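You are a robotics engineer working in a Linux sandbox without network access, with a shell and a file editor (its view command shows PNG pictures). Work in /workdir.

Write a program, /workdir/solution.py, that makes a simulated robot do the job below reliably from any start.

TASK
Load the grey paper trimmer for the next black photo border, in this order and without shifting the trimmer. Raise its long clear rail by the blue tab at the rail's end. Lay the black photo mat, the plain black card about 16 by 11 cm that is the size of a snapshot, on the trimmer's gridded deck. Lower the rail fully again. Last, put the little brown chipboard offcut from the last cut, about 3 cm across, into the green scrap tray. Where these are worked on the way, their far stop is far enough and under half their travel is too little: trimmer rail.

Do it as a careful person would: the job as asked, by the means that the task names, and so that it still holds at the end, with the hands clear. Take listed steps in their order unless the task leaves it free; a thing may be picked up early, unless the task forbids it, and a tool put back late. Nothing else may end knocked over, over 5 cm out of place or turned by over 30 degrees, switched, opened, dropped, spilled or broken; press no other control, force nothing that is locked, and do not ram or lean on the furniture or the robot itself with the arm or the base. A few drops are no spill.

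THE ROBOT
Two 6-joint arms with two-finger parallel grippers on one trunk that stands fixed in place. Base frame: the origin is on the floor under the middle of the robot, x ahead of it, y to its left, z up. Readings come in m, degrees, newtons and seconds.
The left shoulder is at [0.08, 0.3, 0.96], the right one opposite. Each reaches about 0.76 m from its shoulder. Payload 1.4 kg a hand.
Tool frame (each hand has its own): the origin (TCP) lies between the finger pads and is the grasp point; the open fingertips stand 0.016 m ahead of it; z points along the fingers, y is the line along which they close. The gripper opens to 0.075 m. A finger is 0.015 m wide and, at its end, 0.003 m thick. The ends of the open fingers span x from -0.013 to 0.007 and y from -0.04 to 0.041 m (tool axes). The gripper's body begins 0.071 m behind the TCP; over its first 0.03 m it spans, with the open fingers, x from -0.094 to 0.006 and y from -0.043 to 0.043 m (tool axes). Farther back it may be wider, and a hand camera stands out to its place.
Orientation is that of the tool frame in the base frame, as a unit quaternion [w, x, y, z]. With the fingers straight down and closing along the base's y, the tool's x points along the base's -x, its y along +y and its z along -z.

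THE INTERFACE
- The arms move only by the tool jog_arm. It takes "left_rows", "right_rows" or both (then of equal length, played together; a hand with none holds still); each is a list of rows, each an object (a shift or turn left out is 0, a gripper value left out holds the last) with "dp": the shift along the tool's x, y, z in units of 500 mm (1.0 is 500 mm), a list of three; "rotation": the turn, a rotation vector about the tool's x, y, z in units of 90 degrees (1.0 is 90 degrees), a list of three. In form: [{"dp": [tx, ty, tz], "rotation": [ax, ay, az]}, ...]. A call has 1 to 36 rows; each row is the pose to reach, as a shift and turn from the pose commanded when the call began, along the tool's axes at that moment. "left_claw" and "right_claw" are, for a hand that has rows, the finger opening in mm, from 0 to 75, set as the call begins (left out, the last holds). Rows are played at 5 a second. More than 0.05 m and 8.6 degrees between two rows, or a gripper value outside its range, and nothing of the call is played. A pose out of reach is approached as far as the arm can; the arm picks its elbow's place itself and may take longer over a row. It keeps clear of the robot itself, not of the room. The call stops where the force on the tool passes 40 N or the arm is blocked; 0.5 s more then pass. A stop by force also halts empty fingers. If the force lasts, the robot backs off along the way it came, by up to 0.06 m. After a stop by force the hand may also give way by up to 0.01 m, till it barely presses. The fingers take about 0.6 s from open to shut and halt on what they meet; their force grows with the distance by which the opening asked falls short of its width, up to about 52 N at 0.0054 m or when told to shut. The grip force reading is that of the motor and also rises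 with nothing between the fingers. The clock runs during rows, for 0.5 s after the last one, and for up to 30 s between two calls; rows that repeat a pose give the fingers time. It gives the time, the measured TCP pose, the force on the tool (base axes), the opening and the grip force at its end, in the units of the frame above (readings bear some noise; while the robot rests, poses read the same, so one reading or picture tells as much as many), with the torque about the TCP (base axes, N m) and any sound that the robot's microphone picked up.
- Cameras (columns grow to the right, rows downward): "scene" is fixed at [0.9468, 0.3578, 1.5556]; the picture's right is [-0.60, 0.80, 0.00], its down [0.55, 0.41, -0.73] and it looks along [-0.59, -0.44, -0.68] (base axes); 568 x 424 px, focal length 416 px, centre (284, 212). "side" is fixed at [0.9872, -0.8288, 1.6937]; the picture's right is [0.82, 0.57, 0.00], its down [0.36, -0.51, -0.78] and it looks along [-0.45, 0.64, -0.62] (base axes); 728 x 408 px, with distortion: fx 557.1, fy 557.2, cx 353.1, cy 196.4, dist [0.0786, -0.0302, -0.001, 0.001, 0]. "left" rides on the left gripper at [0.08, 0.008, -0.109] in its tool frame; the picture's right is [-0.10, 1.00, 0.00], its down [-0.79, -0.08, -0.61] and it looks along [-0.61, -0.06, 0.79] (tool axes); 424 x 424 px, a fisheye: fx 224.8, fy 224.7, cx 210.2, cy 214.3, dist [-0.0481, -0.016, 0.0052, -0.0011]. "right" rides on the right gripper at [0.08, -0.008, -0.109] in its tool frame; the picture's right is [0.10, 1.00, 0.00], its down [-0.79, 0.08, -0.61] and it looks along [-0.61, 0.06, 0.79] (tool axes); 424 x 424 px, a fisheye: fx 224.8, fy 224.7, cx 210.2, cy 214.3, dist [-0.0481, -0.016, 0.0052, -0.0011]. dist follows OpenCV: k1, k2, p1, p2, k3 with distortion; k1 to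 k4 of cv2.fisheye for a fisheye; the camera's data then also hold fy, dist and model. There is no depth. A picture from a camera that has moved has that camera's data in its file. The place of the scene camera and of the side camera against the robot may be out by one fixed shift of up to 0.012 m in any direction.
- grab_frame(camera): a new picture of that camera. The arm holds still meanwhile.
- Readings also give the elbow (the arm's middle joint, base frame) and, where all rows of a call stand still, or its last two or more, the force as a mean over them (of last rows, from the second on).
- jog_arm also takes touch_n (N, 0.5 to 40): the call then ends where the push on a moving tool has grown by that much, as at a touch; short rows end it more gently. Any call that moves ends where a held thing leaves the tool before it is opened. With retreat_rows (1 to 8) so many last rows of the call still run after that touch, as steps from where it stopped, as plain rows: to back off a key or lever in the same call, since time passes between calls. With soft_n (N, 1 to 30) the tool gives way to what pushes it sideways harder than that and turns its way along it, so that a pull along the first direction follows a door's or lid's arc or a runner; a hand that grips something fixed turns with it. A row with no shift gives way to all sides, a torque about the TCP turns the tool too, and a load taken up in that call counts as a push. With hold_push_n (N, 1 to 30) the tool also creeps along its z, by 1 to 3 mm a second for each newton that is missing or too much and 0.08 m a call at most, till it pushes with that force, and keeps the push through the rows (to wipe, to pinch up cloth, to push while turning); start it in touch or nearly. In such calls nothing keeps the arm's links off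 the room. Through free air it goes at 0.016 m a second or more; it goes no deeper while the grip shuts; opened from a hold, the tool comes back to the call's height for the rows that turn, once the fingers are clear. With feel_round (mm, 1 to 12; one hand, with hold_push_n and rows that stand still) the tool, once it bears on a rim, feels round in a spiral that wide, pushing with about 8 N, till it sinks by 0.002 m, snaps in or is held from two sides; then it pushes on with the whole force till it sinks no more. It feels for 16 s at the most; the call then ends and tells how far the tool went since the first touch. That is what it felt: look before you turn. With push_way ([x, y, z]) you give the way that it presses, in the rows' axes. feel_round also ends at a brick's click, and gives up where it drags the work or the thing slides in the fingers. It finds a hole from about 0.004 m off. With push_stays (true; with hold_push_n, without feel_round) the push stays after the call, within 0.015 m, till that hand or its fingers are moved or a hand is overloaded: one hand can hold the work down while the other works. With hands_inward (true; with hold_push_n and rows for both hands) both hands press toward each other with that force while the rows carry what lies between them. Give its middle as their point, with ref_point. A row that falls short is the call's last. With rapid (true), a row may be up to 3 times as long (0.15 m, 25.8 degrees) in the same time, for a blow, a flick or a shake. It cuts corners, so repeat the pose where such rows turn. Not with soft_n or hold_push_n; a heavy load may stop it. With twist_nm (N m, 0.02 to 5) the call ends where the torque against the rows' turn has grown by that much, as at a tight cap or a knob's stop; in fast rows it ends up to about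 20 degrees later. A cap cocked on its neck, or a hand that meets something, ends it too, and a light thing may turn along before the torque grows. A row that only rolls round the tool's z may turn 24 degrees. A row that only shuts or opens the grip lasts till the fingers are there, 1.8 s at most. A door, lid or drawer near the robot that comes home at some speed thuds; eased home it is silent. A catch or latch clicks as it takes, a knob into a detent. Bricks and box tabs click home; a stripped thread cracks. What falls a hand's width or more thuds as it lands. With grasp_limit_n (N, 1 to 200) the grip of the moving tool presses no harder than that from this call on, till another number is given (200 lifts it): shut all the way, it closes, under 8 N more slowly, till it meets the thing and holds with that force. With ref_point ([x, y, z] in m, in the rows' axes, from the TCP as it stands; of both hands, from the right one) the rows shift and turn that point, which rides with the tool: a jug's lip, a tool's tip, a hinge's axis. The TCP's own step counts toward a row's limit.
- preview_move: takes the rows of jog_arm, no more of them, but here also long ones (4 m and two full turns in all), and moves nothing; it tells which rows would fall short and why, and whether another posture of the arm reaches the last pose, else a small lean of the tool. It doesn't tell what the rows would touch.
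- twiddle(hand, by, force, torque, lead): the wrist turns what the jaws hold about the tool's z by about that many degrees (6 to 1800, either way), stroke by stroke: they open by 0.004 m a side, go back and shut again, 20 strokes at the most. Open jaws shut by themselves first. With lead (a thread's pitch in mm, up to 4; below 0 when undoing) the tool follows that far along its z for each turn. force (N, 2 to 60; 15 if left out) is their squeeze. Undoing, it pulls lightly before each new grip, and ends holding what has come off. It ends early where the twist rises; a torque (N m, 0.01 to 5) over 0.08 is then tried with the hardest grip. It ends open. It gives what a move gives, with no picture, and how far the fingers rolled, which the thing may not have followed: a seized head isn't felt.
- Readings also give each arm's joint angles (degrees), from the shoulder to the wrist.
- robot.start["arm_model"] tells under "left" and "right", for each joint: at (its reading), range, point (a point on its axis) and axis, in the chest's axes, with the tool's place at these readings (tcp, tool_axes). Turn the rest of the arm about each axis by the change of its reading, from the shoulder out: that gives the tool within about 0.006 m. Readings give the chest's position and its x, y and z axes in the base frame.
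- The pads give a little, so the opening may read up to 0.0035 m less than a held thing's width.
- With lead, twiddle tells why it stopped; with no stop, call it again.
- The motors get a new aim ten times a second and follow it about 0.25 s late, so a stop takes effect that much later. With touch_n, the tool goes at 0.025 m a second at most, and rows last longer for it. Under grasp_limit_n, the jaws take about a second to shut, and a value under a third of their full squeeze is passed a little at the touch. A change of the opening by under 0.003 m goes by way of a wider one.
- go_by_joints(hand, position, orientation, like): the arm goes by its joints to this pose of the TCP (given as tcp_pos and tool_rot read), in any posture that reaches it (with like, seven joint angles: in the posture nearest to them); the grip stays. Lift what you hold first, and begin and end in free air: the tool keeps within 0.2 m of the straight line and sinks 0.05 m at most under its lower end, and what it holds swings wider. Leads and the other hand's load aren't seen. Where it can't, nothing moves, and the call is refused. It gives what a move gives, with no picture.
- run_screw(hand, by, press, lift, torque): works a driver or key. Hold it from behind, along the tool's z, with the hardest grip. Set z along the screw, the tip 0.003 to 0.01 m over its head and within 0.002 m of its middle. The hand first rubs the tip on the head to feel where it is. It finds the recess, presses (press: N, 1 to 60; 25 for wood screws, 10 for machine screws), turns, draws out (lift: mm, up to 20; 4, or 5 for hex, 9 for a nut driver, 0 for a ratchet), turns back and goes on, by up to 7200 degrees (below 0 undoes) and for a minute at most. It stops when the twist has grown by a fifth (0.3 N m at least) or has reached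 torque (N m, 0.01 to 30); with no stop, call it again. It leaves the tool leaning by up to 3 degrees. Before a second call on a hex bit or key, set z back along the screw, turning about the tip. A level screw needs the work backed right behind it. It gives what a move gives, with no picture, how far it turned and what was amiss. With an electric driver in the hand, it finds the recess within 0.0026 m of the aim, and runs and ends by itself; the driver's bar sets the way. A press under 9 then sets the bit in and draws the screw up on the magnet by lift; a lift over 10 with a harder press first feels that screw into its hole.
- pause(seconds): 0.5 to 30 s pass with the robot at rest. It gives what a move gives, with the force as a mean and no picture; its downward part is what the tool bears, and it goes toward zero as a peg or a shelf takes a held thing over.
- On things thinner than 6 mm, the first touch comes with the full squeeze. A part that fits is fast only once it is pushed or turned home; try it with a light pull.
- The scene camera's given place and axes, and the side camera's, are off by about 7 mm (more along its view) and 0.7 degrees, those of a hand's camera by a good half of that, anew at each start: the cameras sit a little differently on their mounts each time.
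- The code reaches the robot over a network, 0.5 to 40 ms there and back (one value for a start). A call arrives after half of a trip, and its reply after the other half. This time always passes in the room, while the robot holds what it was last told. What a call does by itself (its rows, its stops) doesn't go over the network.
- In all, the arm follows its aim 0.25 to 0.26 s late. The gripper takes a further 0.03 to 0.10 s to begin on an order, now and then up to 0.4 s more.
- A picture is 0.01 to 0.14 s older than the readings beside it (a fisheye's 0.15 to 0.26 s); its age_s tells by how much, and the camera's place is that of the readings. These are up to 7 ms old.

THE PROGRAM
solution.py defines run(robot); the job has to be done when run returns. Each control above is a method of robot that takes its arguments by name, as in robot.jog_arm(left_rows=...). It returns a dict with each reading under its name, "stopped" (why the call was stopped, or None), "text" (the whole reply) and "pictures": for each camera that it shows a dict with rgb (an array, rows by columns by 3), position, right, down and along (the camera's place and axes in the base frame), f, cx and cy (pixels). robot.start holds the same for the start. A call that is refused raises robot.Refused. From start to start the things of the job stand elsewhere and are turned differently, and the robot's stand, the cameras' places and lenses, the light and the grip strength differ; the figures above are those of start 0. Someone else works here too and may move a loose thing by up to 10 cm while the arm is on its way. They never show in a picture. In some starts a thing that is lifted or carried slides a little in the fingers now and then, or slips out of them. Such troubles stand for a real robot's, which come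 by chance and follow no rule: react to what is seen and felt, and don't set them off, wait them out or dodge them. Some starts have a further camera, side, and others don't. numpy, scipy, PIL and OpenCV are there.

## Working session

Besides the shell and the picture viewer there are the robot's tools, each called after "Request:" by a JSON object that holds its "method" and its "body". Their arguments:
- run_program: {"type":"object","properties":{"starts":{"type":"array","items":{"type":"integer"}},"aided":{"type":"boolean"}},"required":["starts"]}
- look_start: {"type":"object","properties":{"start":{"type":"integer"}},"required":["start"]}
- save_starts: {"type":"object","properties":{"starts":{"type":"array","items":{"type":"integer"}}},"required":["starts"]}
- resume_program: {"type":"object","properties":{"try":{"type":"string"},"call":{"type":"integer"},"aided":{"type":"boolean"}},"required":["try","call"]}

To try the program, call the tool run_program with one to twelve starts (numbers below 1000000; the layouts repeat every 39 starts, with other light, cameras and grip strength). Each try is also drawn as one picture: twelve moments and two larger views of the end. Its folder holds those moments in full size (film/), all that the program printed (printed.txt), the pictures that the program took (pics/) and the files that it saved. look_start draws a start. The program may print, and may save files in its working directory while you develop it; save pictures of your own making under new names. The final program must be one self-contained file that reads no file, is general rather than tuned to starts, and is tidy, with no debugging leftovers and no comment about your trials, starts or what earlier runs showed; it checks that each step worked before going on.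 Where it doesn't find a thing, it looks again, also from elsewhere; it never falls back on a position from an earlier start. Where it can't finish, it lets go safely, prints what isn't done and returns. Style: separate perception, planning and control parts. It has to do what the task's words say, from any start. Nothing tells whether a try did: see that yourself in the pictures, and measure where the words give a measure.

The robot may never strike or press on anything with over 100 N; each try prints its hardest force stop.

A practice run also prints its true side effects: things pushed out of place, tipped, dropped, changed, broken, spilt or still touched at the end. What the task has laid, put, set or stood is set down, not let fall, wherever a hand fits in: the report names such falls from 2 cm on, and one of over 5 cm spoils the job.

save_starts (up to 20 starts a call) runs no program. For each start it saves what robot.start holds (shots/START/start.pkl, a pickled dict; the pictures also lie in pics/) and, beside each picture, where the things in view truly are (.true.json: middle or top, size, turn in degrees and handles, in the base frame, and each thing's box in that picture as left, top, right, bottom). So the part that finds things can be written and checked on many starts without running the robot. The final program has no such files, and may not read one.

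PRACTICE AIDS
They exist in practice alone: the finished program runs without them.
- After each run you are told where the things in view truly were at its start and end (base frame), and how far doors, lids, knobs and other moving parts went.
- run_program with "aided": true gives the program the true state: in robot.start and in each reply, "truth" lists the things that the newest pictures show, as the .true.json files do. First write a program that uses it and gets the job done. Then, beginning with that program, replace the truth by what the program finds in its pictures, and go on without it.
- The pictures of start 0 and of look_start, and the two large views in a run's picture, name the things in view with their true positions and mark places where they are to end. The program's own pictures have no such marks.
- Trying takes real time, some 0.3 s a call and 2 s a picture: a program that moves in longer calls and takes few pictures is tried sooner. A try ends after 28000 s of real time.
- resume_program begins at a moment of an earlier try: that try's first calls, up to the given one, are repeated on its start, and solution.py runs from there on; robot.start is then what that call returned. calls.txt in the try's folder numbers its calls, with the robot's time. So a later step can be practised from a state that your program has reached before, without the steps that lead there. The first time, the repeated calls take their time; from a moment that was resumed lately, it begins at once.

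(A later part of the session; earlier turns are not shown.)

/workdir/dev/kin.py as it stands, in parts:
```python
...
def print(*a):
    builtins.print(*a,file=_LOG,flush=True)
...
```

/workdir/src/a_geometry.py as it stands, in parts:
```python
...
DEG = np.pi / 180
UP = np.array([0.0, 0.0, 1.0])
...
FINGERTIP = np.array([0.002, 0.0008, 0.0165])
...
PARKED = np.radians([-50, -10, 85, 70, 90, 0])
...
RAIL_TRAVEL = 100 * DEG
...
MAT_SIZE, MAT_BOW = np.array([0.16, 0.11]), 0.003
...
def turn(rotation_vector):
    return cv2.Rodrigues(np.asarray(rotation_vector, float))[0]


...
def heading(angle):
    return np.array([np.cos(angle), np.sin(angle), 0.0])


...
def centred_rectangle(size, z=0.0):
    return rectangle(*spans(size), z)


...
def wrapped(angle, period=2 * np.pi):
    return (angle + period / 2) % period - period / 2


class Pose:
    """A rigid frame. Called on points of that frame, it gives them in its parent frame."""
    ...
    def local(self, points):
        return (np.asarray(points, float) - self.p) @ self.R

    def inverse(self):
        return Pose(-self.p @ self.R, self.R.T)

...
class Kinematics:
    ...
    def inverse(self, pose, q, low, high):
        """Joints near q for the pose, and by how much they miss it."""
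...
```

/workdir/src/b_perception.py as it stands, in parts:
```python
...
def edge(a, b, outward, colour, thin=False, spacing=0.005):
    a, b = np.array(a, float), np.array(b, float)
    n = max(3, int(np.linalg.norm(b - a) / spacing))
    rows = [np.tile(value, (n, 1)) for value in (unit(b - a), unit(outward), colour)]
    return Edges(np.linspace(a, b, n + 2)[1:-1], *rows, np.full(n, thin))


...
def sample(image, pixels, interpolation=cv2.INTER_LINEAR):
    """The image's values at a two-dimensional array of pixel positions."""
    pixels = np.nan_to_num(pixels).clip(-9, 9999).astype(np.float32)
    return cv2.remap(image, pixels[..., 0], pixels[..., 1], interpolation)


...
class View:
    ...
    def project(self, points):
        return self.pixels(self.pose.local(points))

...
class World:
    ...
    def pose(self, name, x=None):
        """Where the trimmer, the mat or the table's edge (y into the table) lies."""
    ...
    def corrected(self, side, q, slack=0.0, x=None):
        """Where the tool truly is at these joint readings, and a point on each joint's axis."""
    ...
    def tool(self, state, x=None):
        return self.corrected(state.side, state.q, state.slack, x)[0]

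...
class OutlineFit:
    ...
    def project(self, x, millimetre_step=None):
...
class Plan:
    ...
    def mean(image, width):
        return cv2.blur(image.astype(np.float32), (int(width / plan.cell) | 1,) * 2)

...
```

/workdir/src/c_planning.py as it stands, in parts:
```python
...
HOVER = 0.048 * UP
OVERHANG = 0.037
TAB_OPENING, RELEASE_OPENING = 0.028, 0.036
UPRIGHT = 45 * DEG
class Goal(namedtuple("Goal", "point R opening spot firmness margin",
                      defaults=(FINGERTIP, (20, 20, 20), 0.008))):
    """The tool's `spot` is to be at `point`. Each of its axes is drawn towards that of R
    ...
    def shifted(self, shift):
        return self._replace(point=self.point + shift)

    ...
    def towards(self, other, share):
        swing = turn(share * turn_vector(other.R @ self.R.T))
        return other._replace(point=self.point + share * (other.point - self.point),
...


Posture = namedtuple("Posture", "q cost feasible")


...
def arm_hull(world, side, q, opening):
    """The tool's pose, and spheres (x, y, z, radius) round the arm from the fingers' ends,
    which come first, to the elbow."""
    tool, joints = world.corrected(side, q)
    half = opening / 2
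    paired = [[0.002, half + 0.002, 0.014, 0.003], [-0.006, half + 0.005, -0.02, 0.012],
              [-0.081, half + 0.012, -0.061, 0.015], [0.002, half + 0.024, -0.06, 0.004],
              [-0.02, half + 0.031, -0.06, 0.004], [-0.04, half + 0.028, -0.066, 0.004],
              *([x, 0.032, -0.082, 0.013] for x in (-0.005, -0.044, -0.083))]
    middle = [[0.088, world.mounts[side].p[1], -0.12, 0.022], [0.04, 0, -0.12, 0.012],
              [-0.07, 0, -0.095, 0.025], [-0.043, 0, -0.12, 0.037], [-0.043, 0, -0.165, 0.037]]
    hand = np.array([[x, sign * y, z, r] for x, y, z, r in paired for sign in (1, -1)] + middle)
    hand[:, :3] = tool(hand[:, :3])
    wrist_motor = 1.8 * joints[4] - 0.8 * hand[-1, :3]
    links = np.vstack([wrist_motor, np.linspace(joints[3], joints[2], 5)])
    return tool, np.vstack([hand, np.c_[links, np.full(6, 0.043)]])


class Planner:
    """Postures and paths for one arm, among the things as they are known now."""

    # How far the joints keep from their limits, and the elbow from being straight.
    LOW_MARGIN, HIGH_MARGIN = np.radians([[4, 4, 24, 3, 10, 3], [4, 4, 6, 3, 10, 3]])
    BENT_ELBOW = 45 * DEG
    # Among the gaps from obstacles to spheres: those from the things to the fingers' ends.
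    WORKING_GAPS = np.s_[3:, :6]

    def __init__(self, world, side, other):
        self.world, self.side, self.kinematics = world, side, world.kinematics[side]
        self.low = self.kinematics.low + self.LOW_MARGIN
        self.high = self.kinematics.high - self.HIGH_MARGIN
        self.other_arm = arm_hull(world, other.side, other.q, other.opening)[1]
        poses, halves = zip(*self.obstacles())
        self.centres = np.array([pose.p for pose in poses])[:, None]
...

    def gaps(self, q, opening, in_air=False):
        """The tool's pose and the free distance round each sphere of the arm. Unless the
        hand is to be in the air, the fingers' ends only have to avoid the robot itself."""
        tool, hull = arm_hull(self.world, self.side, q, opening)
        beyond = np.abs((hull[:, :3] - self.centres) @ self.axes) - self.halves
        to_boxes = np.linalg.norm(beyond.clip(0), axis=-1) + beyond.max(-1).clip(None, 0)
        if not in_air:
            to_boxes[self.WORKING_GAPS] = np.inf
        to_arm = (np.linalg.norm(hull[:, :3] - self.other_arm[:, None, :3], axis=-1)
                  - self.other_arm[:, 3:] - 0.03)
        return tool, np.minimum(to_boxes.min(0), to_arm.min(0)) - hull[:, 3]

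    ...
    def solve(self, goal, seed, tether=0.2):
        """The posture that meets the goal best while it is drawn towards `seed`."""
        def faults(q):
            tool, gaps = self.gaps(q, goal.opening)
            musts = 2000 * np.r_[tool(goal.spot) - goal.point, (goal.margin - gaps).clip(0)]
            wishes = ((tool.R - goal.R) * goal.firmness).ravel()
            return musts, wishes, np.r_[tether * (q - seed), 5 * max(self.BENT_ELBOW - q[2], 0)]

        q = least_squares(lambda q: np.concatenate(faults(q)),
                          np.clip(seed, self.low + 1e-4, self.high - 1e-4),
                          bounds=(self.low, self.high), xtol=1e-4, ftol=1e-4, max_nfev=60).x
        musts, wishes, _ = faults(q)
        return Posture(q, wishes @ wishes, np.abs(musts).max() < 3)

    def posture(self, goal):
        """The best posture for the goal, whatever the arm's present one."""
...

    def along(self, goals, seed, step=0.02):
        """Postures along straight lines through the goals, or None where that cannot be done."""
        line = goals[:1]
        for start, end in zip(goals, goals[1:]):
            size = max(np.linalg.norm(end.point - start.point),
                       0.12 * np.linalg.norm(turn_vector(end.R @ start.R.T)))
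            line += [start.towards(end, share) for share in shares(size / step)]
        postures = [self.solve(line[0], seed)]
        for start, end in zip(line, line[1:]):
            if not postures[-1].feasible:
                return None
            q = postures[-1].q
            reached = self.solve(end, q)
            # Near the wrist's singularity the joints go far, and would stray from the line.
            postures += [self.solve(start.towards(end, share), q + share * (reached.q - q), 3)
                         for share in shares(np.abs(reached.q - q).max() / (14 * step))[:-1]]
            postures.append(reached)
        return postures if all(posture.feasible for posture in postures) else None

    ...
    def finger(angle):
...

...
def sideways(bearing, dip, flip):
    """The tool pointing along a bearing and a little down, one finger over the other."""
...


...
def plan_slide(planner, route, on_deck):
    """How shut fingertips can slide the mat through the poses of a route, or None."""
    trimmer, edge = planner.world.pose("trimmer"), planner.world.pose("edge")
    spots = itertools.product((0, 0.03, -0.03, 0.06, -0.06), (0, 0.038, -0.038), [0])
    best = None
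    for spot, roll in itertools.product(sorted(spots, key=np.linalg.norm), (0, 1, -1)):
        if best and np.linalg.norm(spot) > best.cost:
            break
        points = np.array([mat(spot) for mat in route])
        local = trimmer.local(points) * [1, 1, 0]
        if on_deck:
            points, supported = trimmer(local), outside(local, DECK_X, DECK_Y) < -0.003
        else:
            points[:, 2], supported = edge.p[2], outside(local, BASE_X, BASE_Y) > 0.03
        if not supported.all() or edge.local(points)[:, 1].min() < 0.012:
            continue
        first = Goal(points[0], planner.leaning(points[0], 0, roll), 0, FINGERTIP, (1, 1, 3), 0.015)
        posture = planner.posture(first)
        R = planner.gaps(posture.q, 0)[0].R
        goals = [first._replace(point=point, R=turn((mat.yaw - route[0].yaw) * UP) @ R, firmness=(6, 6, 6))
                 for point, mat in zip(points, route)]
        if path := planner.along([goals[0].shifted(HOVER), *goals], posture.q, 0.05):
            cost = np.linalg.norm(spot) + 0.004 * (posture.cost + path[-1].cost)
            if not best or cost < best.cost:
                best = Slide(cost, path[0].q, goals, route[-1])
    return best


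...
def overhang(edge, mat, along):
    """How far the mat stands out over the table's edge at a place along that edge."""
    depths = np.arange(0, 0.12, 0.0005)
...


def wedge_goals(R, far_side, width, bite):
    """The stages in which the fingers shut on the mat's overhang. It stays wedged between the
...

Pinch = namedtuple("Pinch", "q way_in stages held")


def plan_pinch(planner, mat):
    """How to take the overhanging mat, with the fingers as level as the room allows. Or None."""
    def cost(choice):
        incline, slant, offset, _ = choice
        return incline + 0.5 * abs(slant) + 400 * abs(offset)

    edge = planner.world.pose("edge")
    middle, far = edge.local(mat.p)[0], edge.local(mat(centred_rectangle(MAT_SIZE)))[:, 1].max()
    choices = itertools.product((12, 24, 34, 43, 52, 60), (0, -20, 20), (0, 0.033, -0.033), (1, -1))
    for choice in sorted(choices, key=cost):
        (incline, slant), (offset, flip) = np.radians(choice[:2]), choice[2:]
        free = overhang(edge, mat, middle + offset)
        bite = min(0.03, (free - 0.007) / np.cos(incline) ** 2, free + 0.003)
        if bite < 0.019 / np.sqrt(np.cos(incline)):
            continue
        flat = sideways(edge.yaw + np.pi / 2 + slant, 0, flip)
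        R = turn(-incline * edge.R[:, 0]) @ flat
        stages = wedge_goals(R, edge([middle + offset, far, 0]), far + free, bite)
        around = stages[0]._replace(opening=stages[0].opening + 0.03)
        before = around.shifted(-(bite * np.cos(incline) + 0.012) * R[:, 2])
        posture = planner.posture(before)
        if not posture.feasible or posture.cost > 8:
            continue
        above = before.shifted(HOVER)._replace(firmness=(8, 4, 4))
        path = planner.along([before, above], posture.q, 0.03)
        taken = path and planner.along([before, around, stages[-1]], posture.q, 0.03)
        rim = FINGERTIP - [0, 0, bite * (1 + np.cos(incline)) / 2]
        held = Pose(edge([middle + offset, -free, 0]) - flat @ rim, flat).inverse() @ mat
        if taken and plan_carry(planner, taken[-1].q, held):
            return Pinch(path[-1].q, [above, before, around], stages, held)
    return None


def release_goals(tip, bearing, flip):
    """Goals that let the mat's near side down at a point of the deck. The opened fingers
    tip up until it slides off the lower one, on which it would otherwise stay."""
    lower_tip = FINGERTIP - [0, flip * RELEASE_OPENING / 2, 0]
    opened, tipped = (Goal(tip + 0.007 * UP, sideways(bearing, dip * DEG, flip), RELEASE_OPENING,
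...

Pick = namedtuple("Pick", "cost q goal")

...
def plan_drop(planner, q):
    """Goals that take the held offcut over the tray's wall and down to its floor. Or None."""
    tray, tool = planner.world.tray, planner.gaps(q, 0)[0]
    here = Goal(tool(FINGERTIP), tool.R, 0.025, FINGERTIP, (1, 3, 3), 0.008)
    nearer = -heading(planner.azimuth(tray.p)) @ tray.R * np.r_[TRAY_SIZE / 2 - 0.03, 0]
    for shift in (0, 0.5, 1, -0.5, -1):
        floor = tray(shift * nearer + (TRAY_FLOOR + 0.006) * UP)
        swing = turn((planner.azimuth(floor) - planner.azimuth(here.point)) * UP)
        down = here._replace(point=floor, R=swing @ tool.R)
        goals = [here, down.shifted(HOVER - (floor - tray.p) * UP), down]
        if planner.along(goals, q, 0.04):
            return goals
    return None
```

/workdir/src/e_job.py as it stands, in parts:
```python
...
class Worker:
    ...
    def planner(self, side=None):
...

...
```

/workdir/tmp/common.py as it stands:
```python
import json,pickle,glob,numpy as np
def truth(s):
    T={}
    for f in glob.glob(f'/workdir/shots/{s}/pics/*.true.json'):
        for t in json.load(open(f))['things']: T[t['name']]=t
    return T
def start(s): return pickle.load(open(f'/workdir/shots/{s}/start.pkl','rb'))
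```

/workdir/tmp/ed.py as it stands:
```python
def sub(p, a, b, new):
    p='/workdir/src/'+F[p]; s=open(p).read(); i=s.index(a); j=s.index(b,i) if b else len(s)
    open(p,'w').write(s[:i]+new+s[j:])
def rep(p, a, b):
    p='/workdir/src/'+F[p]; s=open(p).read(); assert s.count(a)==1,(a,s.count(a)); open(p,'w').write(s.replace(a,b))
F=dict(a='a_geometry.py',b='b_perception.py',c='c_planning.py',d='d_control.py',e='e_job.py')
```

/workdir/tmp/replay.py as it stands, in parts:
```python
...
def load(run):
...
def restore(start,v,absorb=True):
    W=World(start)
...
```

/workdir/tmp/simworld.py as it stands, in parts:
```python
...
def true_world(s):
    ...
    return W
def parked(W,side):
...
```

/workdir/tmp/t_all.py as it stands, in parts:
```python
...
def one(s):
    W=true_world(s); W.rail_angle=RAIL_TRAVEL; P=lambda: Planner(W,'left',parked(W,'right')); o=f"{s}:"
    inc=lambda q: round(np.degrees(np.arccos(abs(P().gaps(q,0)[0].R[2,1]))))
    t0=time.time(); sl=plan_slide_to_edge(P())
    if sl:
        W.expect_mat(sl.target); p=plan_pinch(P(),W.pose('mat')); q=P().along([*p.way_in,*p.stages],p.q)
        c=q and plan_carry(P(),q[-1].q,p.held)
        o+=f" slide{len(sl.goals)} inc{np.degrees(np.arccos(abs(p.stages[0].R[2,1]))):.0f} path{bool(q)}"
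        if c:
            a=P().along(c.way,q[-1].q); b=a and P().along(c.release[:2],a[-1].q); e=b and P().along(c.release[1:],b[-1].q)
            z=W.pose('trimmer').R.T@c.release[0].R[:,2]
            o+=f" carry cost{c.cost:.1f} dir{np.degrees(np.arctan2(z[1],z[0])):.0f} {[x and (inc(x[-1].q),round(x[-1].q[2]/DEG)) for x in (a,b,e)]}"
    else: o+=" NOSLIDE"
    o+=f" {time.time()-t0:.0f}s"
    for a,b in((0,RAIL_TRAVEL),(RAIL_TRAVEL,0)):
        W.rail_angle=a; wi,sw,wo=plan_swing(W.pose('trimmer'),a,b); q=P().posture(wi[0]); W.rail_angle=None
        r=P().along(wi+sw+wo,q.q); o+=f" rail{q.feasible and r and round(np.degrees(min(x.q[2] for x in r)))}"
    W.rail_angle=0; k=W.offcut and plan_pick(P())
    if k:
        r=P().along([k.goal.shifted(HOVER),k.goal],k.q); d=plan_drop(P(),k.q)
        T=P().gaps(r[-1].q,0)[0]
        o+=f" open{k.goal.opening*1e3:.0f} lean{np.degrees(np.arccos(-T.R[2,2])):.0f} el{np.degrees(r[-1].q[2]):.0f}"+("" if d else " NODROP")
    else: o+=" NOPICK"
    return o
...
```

View /workdir/tmp/a.png

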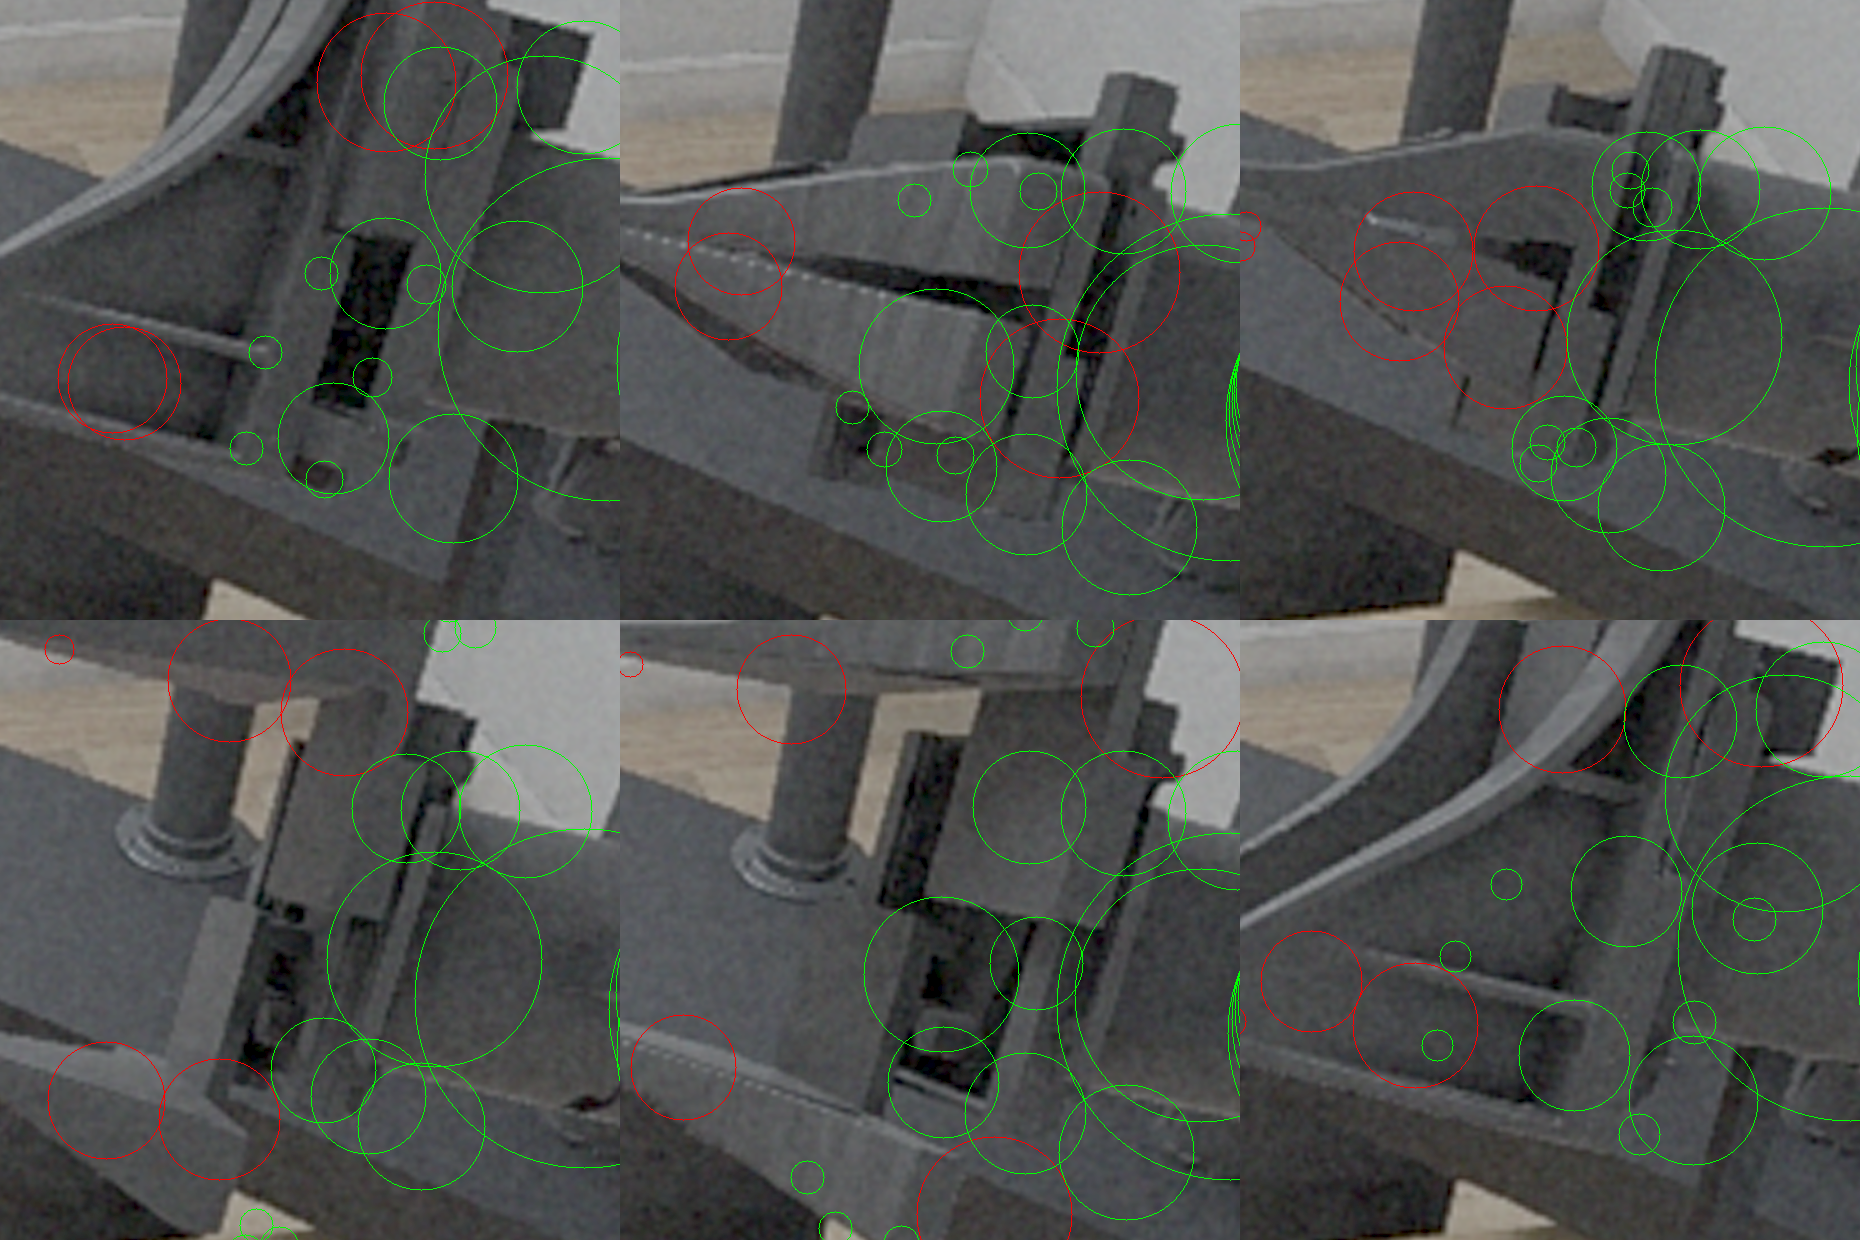

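```bash
cd /workdir/tmp && cat > t9.py <<'E'
from replay import *
st,vs=load('017_start0'); tiles=[]
for i,op,ax,at in ((0,0,0,0),(2,0,1,-0.05),(3,0.075,1,-0.05)):
    v=vs[i]; W,V=restore(st,v); pts=np.array([c for c,r in v['spheres'][:23]])
    t,h=arm_hull(W,'left',PARKED,op); loc=t.local(h[:23,:3]); R=Rotation.align_vectors(pts-pts.mean(0),loc-loc.mean(0))[0].as_matrix(); T=Pose(pts.mean(0)-R@loc.mean(0),R)
    zs=np.arange(30,-120,-1/3); us=np.arange(-125,35,1/3) if ax==0 else np.arange(-80,80,1/3)
    G=np.full((len(us),len(zs),3),at,float); G[...,2]=zs[None]/1e3; G[...,ax]=us[:,None]/1e3
    im=(255*(sample(v['pic']['rgb'],V.project(T(G)))/255)**.55).astype(np.uint8); print(T.local(V.pose.p)*1e3)
    for z in range(20,-120,-20):
        cv2.putText(im,str(z),(int((30-z)*3),12),0,.4,(255,255,0))
        for u in range(-120,80,20): cv2.circle(im,(int((30-z)*3),int((u-us[0])*3)),1,(255,0,0),-1); cv2.putText(im,str(u),(0,int((u-us[0])*3)),0,.4,(255,255,0))
    tiles.append(im[:480])
cv2.imwrite('a.png',np.hstack(tiles)[...,::-1])
E
python t9.py
```

```text
[-15.7 391.4  91.2]
[372.6   7.4  47.9]
[373.2   3.7  47.1]
```

View /workdir/tmp/a.png

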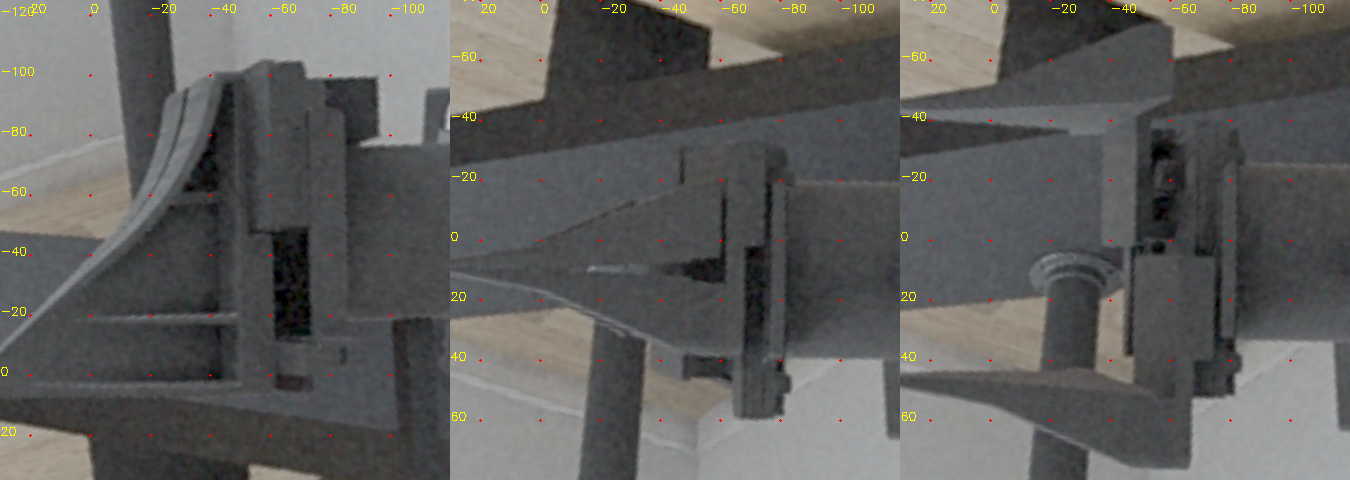

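```bash
cd /workdir/tmp && python - <<'E'
from ed import *
rep('c','''              [-0.081, half + 0.012, -0.061, 0.015], [0.002, half + 0.024, -0.06, 0.004],
              [-0.02, half + 0.031, -0.06, 0.004], [-0.04, half + 0.028, -0.066, 0.004],
''','''              [-0.024, half + 0.006, -0.021, 0.008], [-0.043, half + 0.009, -0.04, 0.011],
              [-0.063, half + 0.012, -0.054, 0.014], [-0.081, half + 0.013, -0.061, 0.017],
              *([x, half + 0.027, -0.06, 0.005] for x in (0.002, -0.02, -0.042)),
''')
rep('c','np.s_[3:, :6]','np.s_[3:, :4]')
E
OMP_NUM_THREADS=1 timeout 570 python t_all.py 6 15 21 0 8 10
```

```text
6: slide2 inc24 pathTrue carry cost3.1 dir-1 [(25, 165), (72, 127), (72, 126)] 20s rail72 rail77 open26 lean0 el139
15: slide2 inc52 pathTrue carry cost4.4 dir-1 [(32, 169), (72, 137), (72, 136)] 29s rail67 rail71 open26 lean0 el130
21: slide2 inc24 pathFalse 12s rail55 rail61 open26 lean0 el120
0: slide2 inc52 pathTrue carry cost3.4 dir-1 [(14, 112), (71, 43), (71, 45)] 16s rail30 rail28 open26 lean0 el54
8: slide2 inc24 pathTrue carry cost3.1 dir-1 [(14, 119), (72, 59), (72, 61)] 10s rail26 rail26 open26 lean19 el44
10: slide2 inc43 pathTrue carry cost3.1 dir-1 [(14, 131), (72, 83), (72, 83)] 12s rail38 rail38 open26 lean0 el86
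```

```bash
cd /workdir/tmp && python - <<'E'
from ed import *
rep('c','''Posture = namedtuple("Posture", "q cost feasible")
''','''class Posture(namedtuple("Posture", "q cost miss")):
    """Joints for a goal, how far they turn the tool from it, and how far they miss it."""

    @property
    def feasible(self):
        return self.miss < TOLERANCE
''')
rep('c','HOVER = ','TOLERANCE = 0.0015\nHOVER = ')
rep('c','''            musts = 2000 * np.r_[tool(goal.spot) - goal.point, (goal.margin - gaps).clip(0)]
            wishes = ((tool.R - goal.R) * goal.firmness).ravel()
            return musts,''','''            musts = np.r_[tool(goal.spot) - goal.point, (goal.margin - gaps).clip(0)]
            wishes = ((tool.R - goal.R) * goal.firmness).ravel()
            return self.STRICTNESS * musts,''')
rep('c','np.abs(musts).max() < 3)','np.abs(musts).max() / self.STRICTNESS)')
rep('c','''    BENT_ELBOW = 45 * DEG
''','''    BENT_ELBOW = 45 * DEG
    STRICTNESS = 2000
''')
rep('c','seed, step=0.02):','seed, step=0.02, tolerance=TOLERANCE):')
rep('c','if not postures[-1].feasible:','if postures[-1].miss > tolerance:')
rep('c','all(posture.feasible for posture in postures)','max(posture.miss for posture in postures) < tolerance')
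E
cat > t8.py <<'E'
from simworld import *
from multiprocessing import Pool
def one(s):
    W=true_world(s); W.rail_angle=RAIL_TRAVEL; planner=P=Planner(W,'left',parked(W,'right')); T=W.pose('trimmer'); edge=W.pose('edge'); o=f"{s}\n"
    for end in (0.21,0.24):
      mat=edge@Pose.flat(edge.local(T.p)[0]-end,0.018,0); middle=edge.local(mat.p)[0]; far=0.073; o+=f" {end}:"
      for choice in itertools.product((12, 24, 34, 43, 52, 60), (0, -20, 20), (0, 0.033, -0.033), (1, -1)):
        (incline, slant), (offset, flip) = np.radians(choice[:2]), choice[2:]; free=0.037
        bite = min(0.03, (free - 0.007) / np.cos(incline) ** 2, free + 0.003)
        flat = sideways(edge.yaw + np.pi / 2 + slant, 0, flip); R = turn(-incline * edge.R[:, 0]) @ flat
        stages = wedge_goals(R, edge([middle + offset, far, 0]), far + free, bite)
        around = stages[0]._replace(opening=stages[0].opening + 0.03); before = around.shifted(-(bite * np.cos(incline) + 0.012) * R[:, 2])
        p=P.posture(before)
        if not p.feasible or p.cost>8: continue
        r=P.along([before,around,*stages],p.q,0.03)
        if r: o+=f" {choice}c{max(x.cost for x in r):.0f}"
      o+="\n"
    return o.replace(", ",",")
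with Pool(2) as p: print("".join(p.map(one,[6,15,21,0],1)))
E
OMP_NUM_THREADS=1 timeout 570 python t8.py
```

```text
6
 0.21: (12,0,0.033,-1)c7 (24,0,0.033,1)c24 (24,0,0.033,-1)c0 (24,20,0,-1)c5 (34,0,0.033,1)c12 (34,0,0.033,-1)c6 (34,20,0,-1)c2 (34,20,0.033,-1)c9 (34,20,-0.033,1)c24 (34,20,-0.033,-1)c40 (43,0,0.033,1)c1 (43,20,0,1)c137 (43,20,-0.033,1)c20 (52,0,0,1)c35 (52,0,0.033,1)c0 (52,0,-0.033,1)c119 (52,20,0,1)c55 (52,20,0.033,1)c78 (52,20,-0.033,1)c5 (60,0,0,1)c19 (60,0,0.033,1)c0 (60,0,-0.033,1)c56 (60,20,0,1)c35 (60,20,0.033,1)c65 (60,20,-0.033,1)c0
 0.24: (24,20,0,-1)c32 (24,20,0.033,-1)c6 (34,20,0,-1)c27 (34,20,0.033,-1)c2 (43,20,0,1)c32 (43,20,0.033,1)c145 (43,20,-0.033,1)c72 (52,0,0,1)c121 (52,0,0.033,1)c27 (52,0,-0.033,1)c119 (52,20,0,1)c13 (52,20,0.033,1)c55 (52,20,-0.033,1)c27 (60,0,0,1)c56 (60,0,0.033,1)c15 (60,0,-0.033,1)c56 (60,20,0,1)c3 (60,20,0.033,1)c35 (60,20,-0.033,1)c0
15
 0.21: (12,20,0.033,-1)c5 (24,20,0.033,-1)c0 (34,20,0.033,-1)c14 (52,0,0,1)c124 (52,0,0.033,1)c102 (52,20,0,1)c78 (52,20,0.033,1)c78 (52,20,-0.033,1)c34 (60,0,0,1)c61 (60,0,0.033,1)c51 (60,20,0,1)c35 (60,20,0.033,1)c65 (60,20,-0.033,1)c1
 0.24: (52,0,0.033,1)c124 (52,20,0,1)c39 (52,20,0.033,1)c75 (60,0,0.033,1)c59 (60,20,0,1)c3 (60,20,0.033,1)c35
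21
 0.21: (12,0,0.033,-1)c0 (24,0,0.033,1)c24 (24,0,0.033,-1)c0 (24,20,0,-1)c0 (24,20,0.033,-1)c0 (34,0,0.033,1)c12 (34,20,0,-1)c21 (34,20,-0.033,1)c24 (34,20,-0.033,-1)c54 (43,0,0.033,1)c1 (43,20,0,1)c137 (43,20,-0.033,1)c20 (52,0,0,1)c36 (52,0,0.033,1)c0 (52,0,-0.033,1)c123 (52,20,0,1)c55 (52,20,0.033,1)c78 (52,20,-0.033,1)c6 (60,0,0,1)c20 (60,0,0.033,1)c0 (60,0,-0.033,1)c58 (60,20,0,1)c35 (60,20,0.033,1)c65 (60,20,-0.033,1)c0
 0.24: (24,20,0,-1)c32 (24,20,0.033,-1)c0 (34,20,0,-1)c41 (34,20,0.033,-1)c22 (43,20,0,1)c33 (43,20,0.033,1)c145 (43,20,-0.033,1)c73 (52,0,0,1)c126 (52,0,0.033,1)c28 (52,20,0,1)c13 (52,20,0.033,1)c55 (52,20,-0.033,1)c29 (60,0,0,1)c58 (60,0,0.033,1)c15 (60,0,-0.033,1)c90 (60,20,0,1)c3 (60,20,0.033,1)c35 (60,20,-0.033,1)c1
0
 0.21: (52,0,0,1)c0 (52,0,-0.033,1)c6 (52,-20,0.033,1)c0 (60,0,0,1)c0 (60,0,0.033,1)c4 (60,0,-0.033,1)c0 (60,-20,0,1)c4 (60,-20,0.033,1)c0
 0.24: (52,0,0,1)c5 (52,0,0.033,1)c0 (52,0,-0.033,1)c54 (60,0,0,1)c0 (60,0,0.033,1)c0 (60,0,-0.033,1)c13 (60,-20,0.033,1)c2
```

```bash
cd /workdir/tmp && python - <<'E'
from ed import *
rep('c','-0.12, 0.022]','-0.12, 0.019]')
E
sed -i 's/(0, -20, 20), (0, 0.033, -0.033), (1, -1)/(0,-15,-30,15,30,42), (0,0.025,0.05,-0.025,-0.05), (1,)/; s/\[6,15,21,0\]/[15,21]/; s/for end in (0.21,0.24)/for end in (0.21,)/; s/if r: o+=/if r and max(x.cost for x in r)<9: o+=/' t8.py; OMP_NUM_THREADS=1 timeout 570 python t8.py
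```

```text
15
 0.21: (60,15,0,1)c9 (60,15,-0.025,1)c2
21
 0.21: (24,30,-0.05,1)c7 (34,0,0.025,1)c8 (34,30,-0.05,1)c5 (43,0,0.025,1)c0 (43,30,-0.05,1)c3 (52,0,0.025,1)c0 (52,15,-0.025,1)c7 (52,30,-0.05,1)c2 (60,0,0.025,1)c0 (60,0,0.05,1)c0 (60,-15,0.05,1)c3 (60,15,0,1)c8 (60,15,-0.025,1)c0 (60,15,-0.05,1)c1 (60,30,-0.05,1)c0
```

```bash
cd /workdir/tmp && cat > t10.py <<'E'
from simworld import *
from multiprocessing import Pool
def one(s):
    W=true_world(s); W.rail_angle=RAIL_TRAVEL; P=Planner(W,'left',parked(W,'right')); T=W.pose('trimmer'); o=""
    for c in ([0,0],[0,-0.07],[0,0.05]):
        q=np.radians([44,57,107,81,113,-109]); o+=f"{s} {c}: "
        for d in (90,110,130,180,200,270,290):
            b=T.yaw+d*DEG; g=release_goals(T([*c,0])-0.055*heading(b)+0.033*heading(b-np.pi/2),b,-1); r=P.solve(g[0],q); q=r.q; t=P.solve(g[1],q)
            o+=f" {d}:{'' if r.feasible else 'X'}c{r.cost:.0f}i{np.degrees(np.arccos(abs(P.gaps(r.q,0)[0].R[2,1]))):.0f}t{t.cost:.0f}"
        o+="\n"
    return o
with Pool(2) as p: print("".join(p.map(one,[15,21,6],1)))
E
OMP_NUM_THREADS=1 python t10.py
```

```text
15 [0, 0]:  90:c63i28t113 110:c25i33t68 130:c23i43t28 180:c31i68t0 200:c34i70t0 270:c28i64t0 290:c45i66t0
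15 [0, -0.07]:  90:c9i18t86 110:c14i33t43 130:c16i48t13 180:c29i67t0 200:c29i67t0 270:c3i42t0 290:c2i40t0
15 [0, 0.05]:  90:c114i30t133 110:c54i36t86 130:c32i39t42 180:c33i69t0 200:c43i72t0 270:c63i78t3 290:c52i80t2
21 [0, 0]:  90:c115i38t119 110:c61i43t69 130:c48i51t28 180:c43i75t1 200:c47i77t1 270:c25i64t0 290:c24i63t0
21 [0, -0.07]:  90:c31i27t92 110:c38i39t47 130:c35i56t14 180:c41i74t0 200:c42i75t0 270:c4i42t0 290:c8i40t0
21 [0, 0.05]:  90:c169i40t140 110:c93i45t87 130:c64i49t41 180:c47i77t1 200:c54i80t3 270:c50i79t2 290:c50i79t2
6 [0, 0]:  90:c77i37t100 110:c42i41t53 130:c38i54t18 180:c41i74t0 200:c43i75t1 270:c26i62t0 290:c23i62t0
6 [0, -0.07]:  90:c30i30t75 110:c36i45t33 130:c30i59t7 180:c40i74t0 200:c40i73t0 270:c2i39t0 290:c2i38t0
6 [0, 0.05]:  90:c116i38t119 110:c61i43t69 130:c48i51t28 180:c44i75t1 200:c50i78t2 270:c50i77t1 290:c47i77t1
```

```bash
cd /workdir/tmp && cat > e3.py <<'E'
from ed import *
sub('c','Pinch = namedtuple','Pick = namedtuple','''Pinch = namedtuple("Pinch", "q way_in stages held")


def plan_pinch(planner, mat):
    """How to take the overhanging mat, with the fingers as level as the room allows. Or None."""
    def awkwardness(choice):
        incline, slant, offset, _ = choice
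        return incline + 0.5 * abs(slant) + 7 * abs(offset)

    choices = itertools.product(np.radians([12, 24, 34, 43, 52, 60]), np.radians([0, -20, 20]),
                                (0, 0.033, -0.033), (1, -1))
    pinches = (try_pinch(planner, mat, *choice) for choice in sorted(choices, key=awkwardness))
    return next(filter(None, pinches), None)


def try_pinch(planner, mat, incline, slant, offset, flip):
    """The pinch at `offset` along the table's edge from the mat's middle, if it can be done."""
    edge = planner.world.pose("edge")
    place = edge.local(mat.p)[0] + offset
    far = edge.local(mat(centred_rectangle(MAT_SIZE)))[:, 1].max()
    free = overhang(edge, mat, place)
    bite = min(0.03, (free - 0.007) / np.cos(incline) ** 2, free + 0.003)
    if bite < 0.019 / np.sqrt(np.cos(incline)):
        return None
    flat = sideways(edge.yaw + np.pi / 2 + slant, 0, flip)
    R = turn(-incline * edge.R[:, 0]) @ flat
    stages = wedge_goals(R, edge([place, far, 0]), far + free, bite)
    around = stages[0]._replace(opening=stages[0].opening + 0.03)
    before = around.shifted(-(bite * np.cos(incline) + 0.012) * R[:, 2])
    above = before.shifted(HOVER)._replace(firmness=(8, 4, 4))
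    postures = [planner.posture(before)]
    for goal in (before, around, stages[0], stages[-1]):
        postures.append(planner.solve(goal, postures[-1].q))
        if not postures[-1].feasible or postures[-1].cost > 5:
            return None
    rising = planner.along([before, above], postures[0].q)
    rim = FINGERTIP - [0, 0, bite * (1 + np.cos(incline)) / 2]
    held = Pose(edge([place, -free, 0]) - flat @ rim, flat).inverse() @ mat
    if rising and plan_carry(planner, postures[-1].q, held):
        return Pinch(rising[-1].q, [above, before, around], stages, held)
    return None


def release_goals(tip, bearing, flip):
    """Goals that let the mat's near side down at a point of the deck. The opened fingers
    tip up until it slides off the lower one, on which it would otherwise stay."""
    lower_tip = FINGERTIP - [0, flip * RELEASE_OPENING / 2, 0]
    opened, tipped = (Goal(tip + 0.007 * UP, sideways(bearing, dip * DEG, flip), RELEASE_OPENING,
                           lower_tip, firmness, 0.003)
                      for dip, firmness in ((30, (18, 6, 6)), (72, (4, 12, 2))))
    back = tipped.shifted(0.004 * UP - 0.015 * heading(bearing))
    return [opened, tipped, back, back.shifted(HOVER)._replace(firmness=(2, 5, 2))]


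Carry = namedtuple("Carry", "way release target")


def plan_carry(planner, q, held, leeway=4):
    """How to carry the mat, whose pose in the tool frame is `held`, low over the table
    and to let it down square on the deck. Or None."""
    tool, trimmer = planner.gaps(q, 0)[0], planner.world.pose("trimmer")
    flip = np.sign(tool.R[2, 1])
    bearing = tool.yaw - flip * np.pi / 2
    skew = (Pose(np.zeros(3), sideways(0, 0, flip)) @ held).yaw
    far_side = np.r_[held.p[:2], held(centred_rectangle(MAT_SIZE))[:, 2].max()]
    now = Goal(tool(far_side), tool.R, 0, far_side, (15, 3, 3), 0.01)
    raised = now._replace(point=np.r_[now.point[:2], trimmer.p[2] + CARRY_HEIGHT],
                          R=sideways(bearing, 12 * DEG, flip))
    for nearer, quarter in itertools.product((0, 0.07), (1, 3, 0, 2)):
        target = trimmer @ Pose.flat(0, -nearer, quarter * np.pi / 2)
        end = target.yaw - skew
        # The hand turns the way that leaves it pointing away from the shoulder the least.
        flat = sideways(end, 0, flip)
        # The mat goes a little farther as it slides off the finger.
        laid = Pose(target.p - flat @ held.p - 0.014 * heading(end), flat)
        over = raised._replace(point=laid(far_side) + CARRY_HEIGHT * UP,
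                               R=sideways(end, 14 * DEG, flip))
        release = release_goals(laid(FINGERTIP) - 0.009 * heading(end), end, flip)
        for swing in wrapped(end - bearing) + np.array([0, -2, 2]) * np.pi:
            midway = raised.towards(over, 0.5)._replace(R=sideways(bearing + swing / 2, 12 * DEG, flip))
            way = [now, raised, midway, over]
            path = abs(swing) < 4 and planner.along([*way, release[0]], q, 0.04)
            tipping = path and path[-1].cost < leeway and planner.along(release[:2], path[-1].q, 0.04)
            if tipping and tipping[-1].cost < 2 * leeway:
                dip = np.arcsin(-planner.gaps(path[-1].q, 0)[0].R[2, 2])
                touching = release[0].shifted(0.08 * max(dip - 30 * DEG, 0) * UP)
                return Carry(way, [touching, *release], target)
    return None


''')
rep('c','''        # The hand turns the way that leaves it pointing away from the shoulder the least.
''','')
rep('c','OVERHANG = 0.037\n','OVERHANG, CARRY_HEIGHT = 0.037, 0.016\n')
E
python e3.py; python - <<'E'
s=open('t_all.py').read()
s=s.replace('cost{c.cost:.1f}','flip{np.sign(p.stages[0].R[2,1]):.0f} held{p.held.p*1e3} maxinc{a and max(inc(x.q) for x in a[8:])} maxc{a and max(x.cost for x in a):.0f} top{a and max(P().gaps(x.q,0)[0](p.held.p)[2] for x in a)*1e3-760:.0f} low{a and min((P().gaps(x.q,0)[0]@p.held)(centred_rectangle(MAT_SIZE))[:,2].min() for x in a[8:])*1e3-760:.0f}').replace('c.release[:2]','c.release[:3]').replace('c.release[1:]','c.release[2:]')
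open('t_all.py','w').write(s)
E
OMP_NUM_THREADS=1 timeout 570 python t_all.py 6 15 21 0 8 10 1 2 11
```

```text
6: slide2 inc24 pathTrue carry flip-1 held[21.  1. 39.] maxinc78 maxc632 top101 low-42 dir-70 [(78, 99), (72, 78), (72, 74)] 24s rail72 rail77 open26 lean0 el140
15: slide2 inc60 pathTrue carry flip1 held[-48.   1.  34.] maxinc42 maxc9 top80 low28 dir19 [(28, 169), (72, 132), (72, 131)] 46s rail67 rail71 open26 lean0 el130
21: slide2 inc12 pathTrue carry flip-1 held[-31.   1.  42.] maxinc70 maxc17 top79 low22 dir-90 [(41, 61), (72, 77), (72, 70)] 15s rail55 rail61 open26 lean0 el120
0: slide2 inc52 pathTrue carry flip1 held[ 2.  1. 47.] maxinc17 maxc6 top63 low26 dir-1 [(14, 112), (71, 43), (71, 45)] 12s rail30 rail28 open26 lean0 el54
8: slide2 inc24 pathTrue carry flip1 held[ 2.  1. 42.] maxinc20 maxc12 top47 low26 dir-1 [(14, 119), (72, 59), (72, 61)] 8s rail26 rail26 open26 lean19 el44
10: slide2 inc43 pathTrue carry flip1 held[ 2.  1. 45.] maxinc18 maxc1 top51 low27 dir-1 [(14, 131), (72, 83), (72, 83)] 11s rail38 rail38 open26 lean0 el86
1: slide2 inc60 pathTrue carry flip1 held[ 2.  1. 48.] maxinc26 maxc4 top53 low25 dir-1 [(14, 136), (72, 88), (72, 89)] 14s rail42 rail43 open26 lean0 el134
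2: slide2 inc60 pathTrue carry flip1 held[ 2.  1. 48.] maxinc26 maxc3 top60 low26 dir-1 [(14, 126), (72, 70), (72, 72)] 14s rail41 rail42 open26 lean0 el79
11: slide2 inc43 pathTrue carry flip1 held[ 2.  1. 45.] maxinc21 maxc12 top52 low25 dir-1 [(14, 123), (72, 66), (72, 68)] 10s rail36 rail36 open26 lean0 el91
```

```bash
cd /workdir/tmp && cat > e3.py <<'E'
from ed import *
rep('c','''        incline, slant, offset, _ = choice
        return incline + 0.5 * abs(slant) + 7 * abs(offset)
''','''        incline, slant, offset, flip = choice
        return incline + 0.5 * abs(slant) + 7 * abs(offset) - 0.28 * flip
''')
rep('c','postures[-1].cost > 5:','postures[-1].cost > 9:')
sub('c','Carry = namedtuple','Pick = namedtuple','''Carry = namedtuple("Carry", "path over release target")


def plan_carry(planner, q, held, leeway=1):
    """How to carry the mat, whose pose in the tool frame is `held`, low over the table
    and to let it down square on the deck. Or None."""
    tool, trimmer = planner.tool(q), planner.world.pose("trimmer")
    flip = np.sign(tool.R[2, 1])
    bearing = tool.yaw - flip * np.pi / 2
    skew = (Pose(np.zeros(3), sideways(0, 0, flip)) @ held).yaw
    far_side = np.r_[held.p[:2], held(centred_rectangle(MAT_SIZE))[:, 2].max()]

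    def carried(point, bearing):
        return Goal(np.r_[point[:2], trimmer.p[2] + CARRY_HEIGHT], sideways(bearing, 13 * DEG, flip),
                    0, far_side, (15, 3, 3), 0.01)

    def effort(choice):
        return abs(choice[0]) + 20 * choice[1]

    raised = carried(tool(far_side), bearing)
    now = raised._replace(point=tool(far_side), R=tool.R)
    swings = wrapped(trimmer.yaw - skew - bearing, np.pi / 2) + np.arange(-2, 3) * np.pi / 2
    for swing, nearer in sorted(itertools.product(swings, (0, 0.07)), key=effort):
        end, flat = bearing + swing, sideways(bearing + swing, 0, flip)
        target = Pose(trimmer([0, -nearer, 0]), turn((end + skew) * UP))
        # The mat goes a little farther as it slides off the finger.
        laid = Pose(target.p - flat @ held.p - 0.014 * heading(end), flat)
        release = release_goals(laid(FINGERTIP) - 0.009 * heading(end), end, flip)
        if any(planner.posture(goal).cost > 8 * leeway for goal in release[:2]):
            continue
        over = carried(laid(far_side), end)
        midway = carried((raised.point + over.point) / 2, bearing + swing / 2)
        path = planner.along([now, raised, midway, over], q, tolerance=leeway * TOLERANCE)
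        lowering = path and planner.along([over, release[0]], path[-1].q)
        if (lowering and max(posture.cost for posture in path) < 25 * leeway
                and lowering[-1].cost < 4 * leeway and planner.along(release, lowering[-1].q, 0.04)):
            dip = np.arcsin(-planner.tool(lowering[-1].q).R[2, 2])
            touching = release[0].shifted(0.08 * max(dip - 30 * DEG, 0) * UP)
            return Carry([posture.q for posture in path], over, [touching, *release], target)
    return None


''')
rep('c','''    def gaps(self, q, opening, in_air=False):''','''    def tool(self, q):
        return self.world.corrected(self.side, q)[0]

    def gaps(self, q, opening, in_air=False):''')
rep('c','planner.gaps(posture.q, 0)[0].R','planner.tool(posture.q).R')
rep('c','planner.world.tray, planner.gaps(q, 0)[0]','planner.world.tray, planner.tool(q)')
E
python e3.py; sed -i 's/a=P().along(c.way,q\[-1\].q)/a=[Posture(x,0,0) for x in c.path]/' t_all.py
OMP_NUM_THREADS=1 timeout 570 python t_all.py 6 15 21 0 8 10 1 2 11
```

```text
6: slide2 inc43 pathTrue carry flip1 held[35.  1. 45.] maxinc26 maxc0 top52 low27 dir90 [(26, 44), (72, 61), (72, 54)] 9s rail72 rail77 open26 lean0 el140
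15: slide2 inc60 pathTrue carry flip1 held[-48.   1.  34.] maxinc27 maxc0 top64 low28 dir110 [(27, 77), (72, 100), (72, 94)] 49s rail67 rail71 open26 lean0 el130
21: slide2 inc43 pathTrue carry flip1 held[35.  1. 46.] maxinc18 maxc0 top46 low28 dir90 [(18, 43), (72, 62), (72, 56)] 8s rail55 rail61 open26 lean0 el120
0: slide2 inc52 pathTrue carry flip1 held[ 2.  1. 47.] maxinc18 maxc0 top63 low26 dir-1 [(13, 112), (71, 43), (71, 45)] 10s rail30 rail28 open26 lean0 el54
8: slide2 inc24 pathTrue carry flip1 held[ 2.  1. 42.] maxinc21 maxc0 top48 low26 dir-1 [(13, 118), (72, 59), (72, 61)] 7s rail26 rail26 open26 lean19 el44
10: slide2 inc43 pathTrue carry flip1 held[ 2.  1. 45.] maxinc18 maxc0 top51 low27 dir-1 [(13, 131), (72, 83), (72, 83)] 7s rail38 rail38 open26 lean0 el86
1: slide2 inc60 pathTrue carry flip1 held[ 2.  1. 48.] maxinc26 maxc0 top52 low25 dir-1 [(13, 136), (72, 88), (72, 89)] 11s rail42 rail43 open26 lean0 el134
2: slide2 inc60 pathTrue carry flip1 held[ 2.  1. 48.] maxinc25 maxc0 top60 low24 dir-1 [(13, 126), (72, 70), (72, 72)] 10s rail41 rail42 open26 lean0 el79
11: slide2 inc43 pathTrue carry flip1 held[ 2.  1. 45.] maxinc21 maxc0 top52 low25 dir-1 [(13, 123), (72, 66), (72, 68)] 9s rail36 rail36 open26 lean0 el91
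```

```bash
cd /workdir/tmp && sed -i 's/(12, 24, 34, 43, 52, 60), (0,-15,-30,15,30,42), (0,0.025,0.05,-0.025,-0.05), (1,)/(12,24,34,43,50,55), (0,-20,-35,20,35), (0,0.033,-0.033), (1,-1)/; s/\[15,21\]/[1,2]/; s/for end in (0.21,)/for end in (0.21,0.25)/; s/for x in r)<9/for x in r)<15/' t8.py; OMP_NUM_THREADS=1 timeout 570 python t8.py; python - <<'E'
from simworld import *
import collections
d=collections.defaultdict(list)
for s in range(39): d[tuple(np.round(truth(s)['trimmer deck']['top'][:2],2).tolist())].append(s)
print(dict(d))
E
```

```text
1
 0.21: (50,0,0.033,1)c0 (50,20,-0.033,1)c12 (55,0,0,1)c10 (55,0,0.033,1)c0 (55,20,-0.033,1)c2
 0.25: (50,20,0,1)c9 (55,20,0,1)c0 (55,20,-0.033,1)c4 (55,35,-0.033,1)c2
2
 0.21: (50,0,0.033,1)c0 (55,0,0,1)c10 (55,0,0.033,1)c0
 0.25: (55,20,-0.033,1)c5

{(0.56, -0.1): [0], (0.53, 0.01): [1, 3, 5, 7, 24, 25, 34], (0.53, -0.06): [2, 4, 18, 27, 32], (0.47, 0.38): [6], (0.6, 0.01): [8, 9, 13, 17, 19, 23, 26, 29, 35, 36], (0.56, 0.04): [10, 16], (0.56, -0.03): [11, 12, 14, 20, 22, 28, 30, 31, 33, 37, 38], (0.42, 0.43): [15], (0.47, 0.43): [21]}
```

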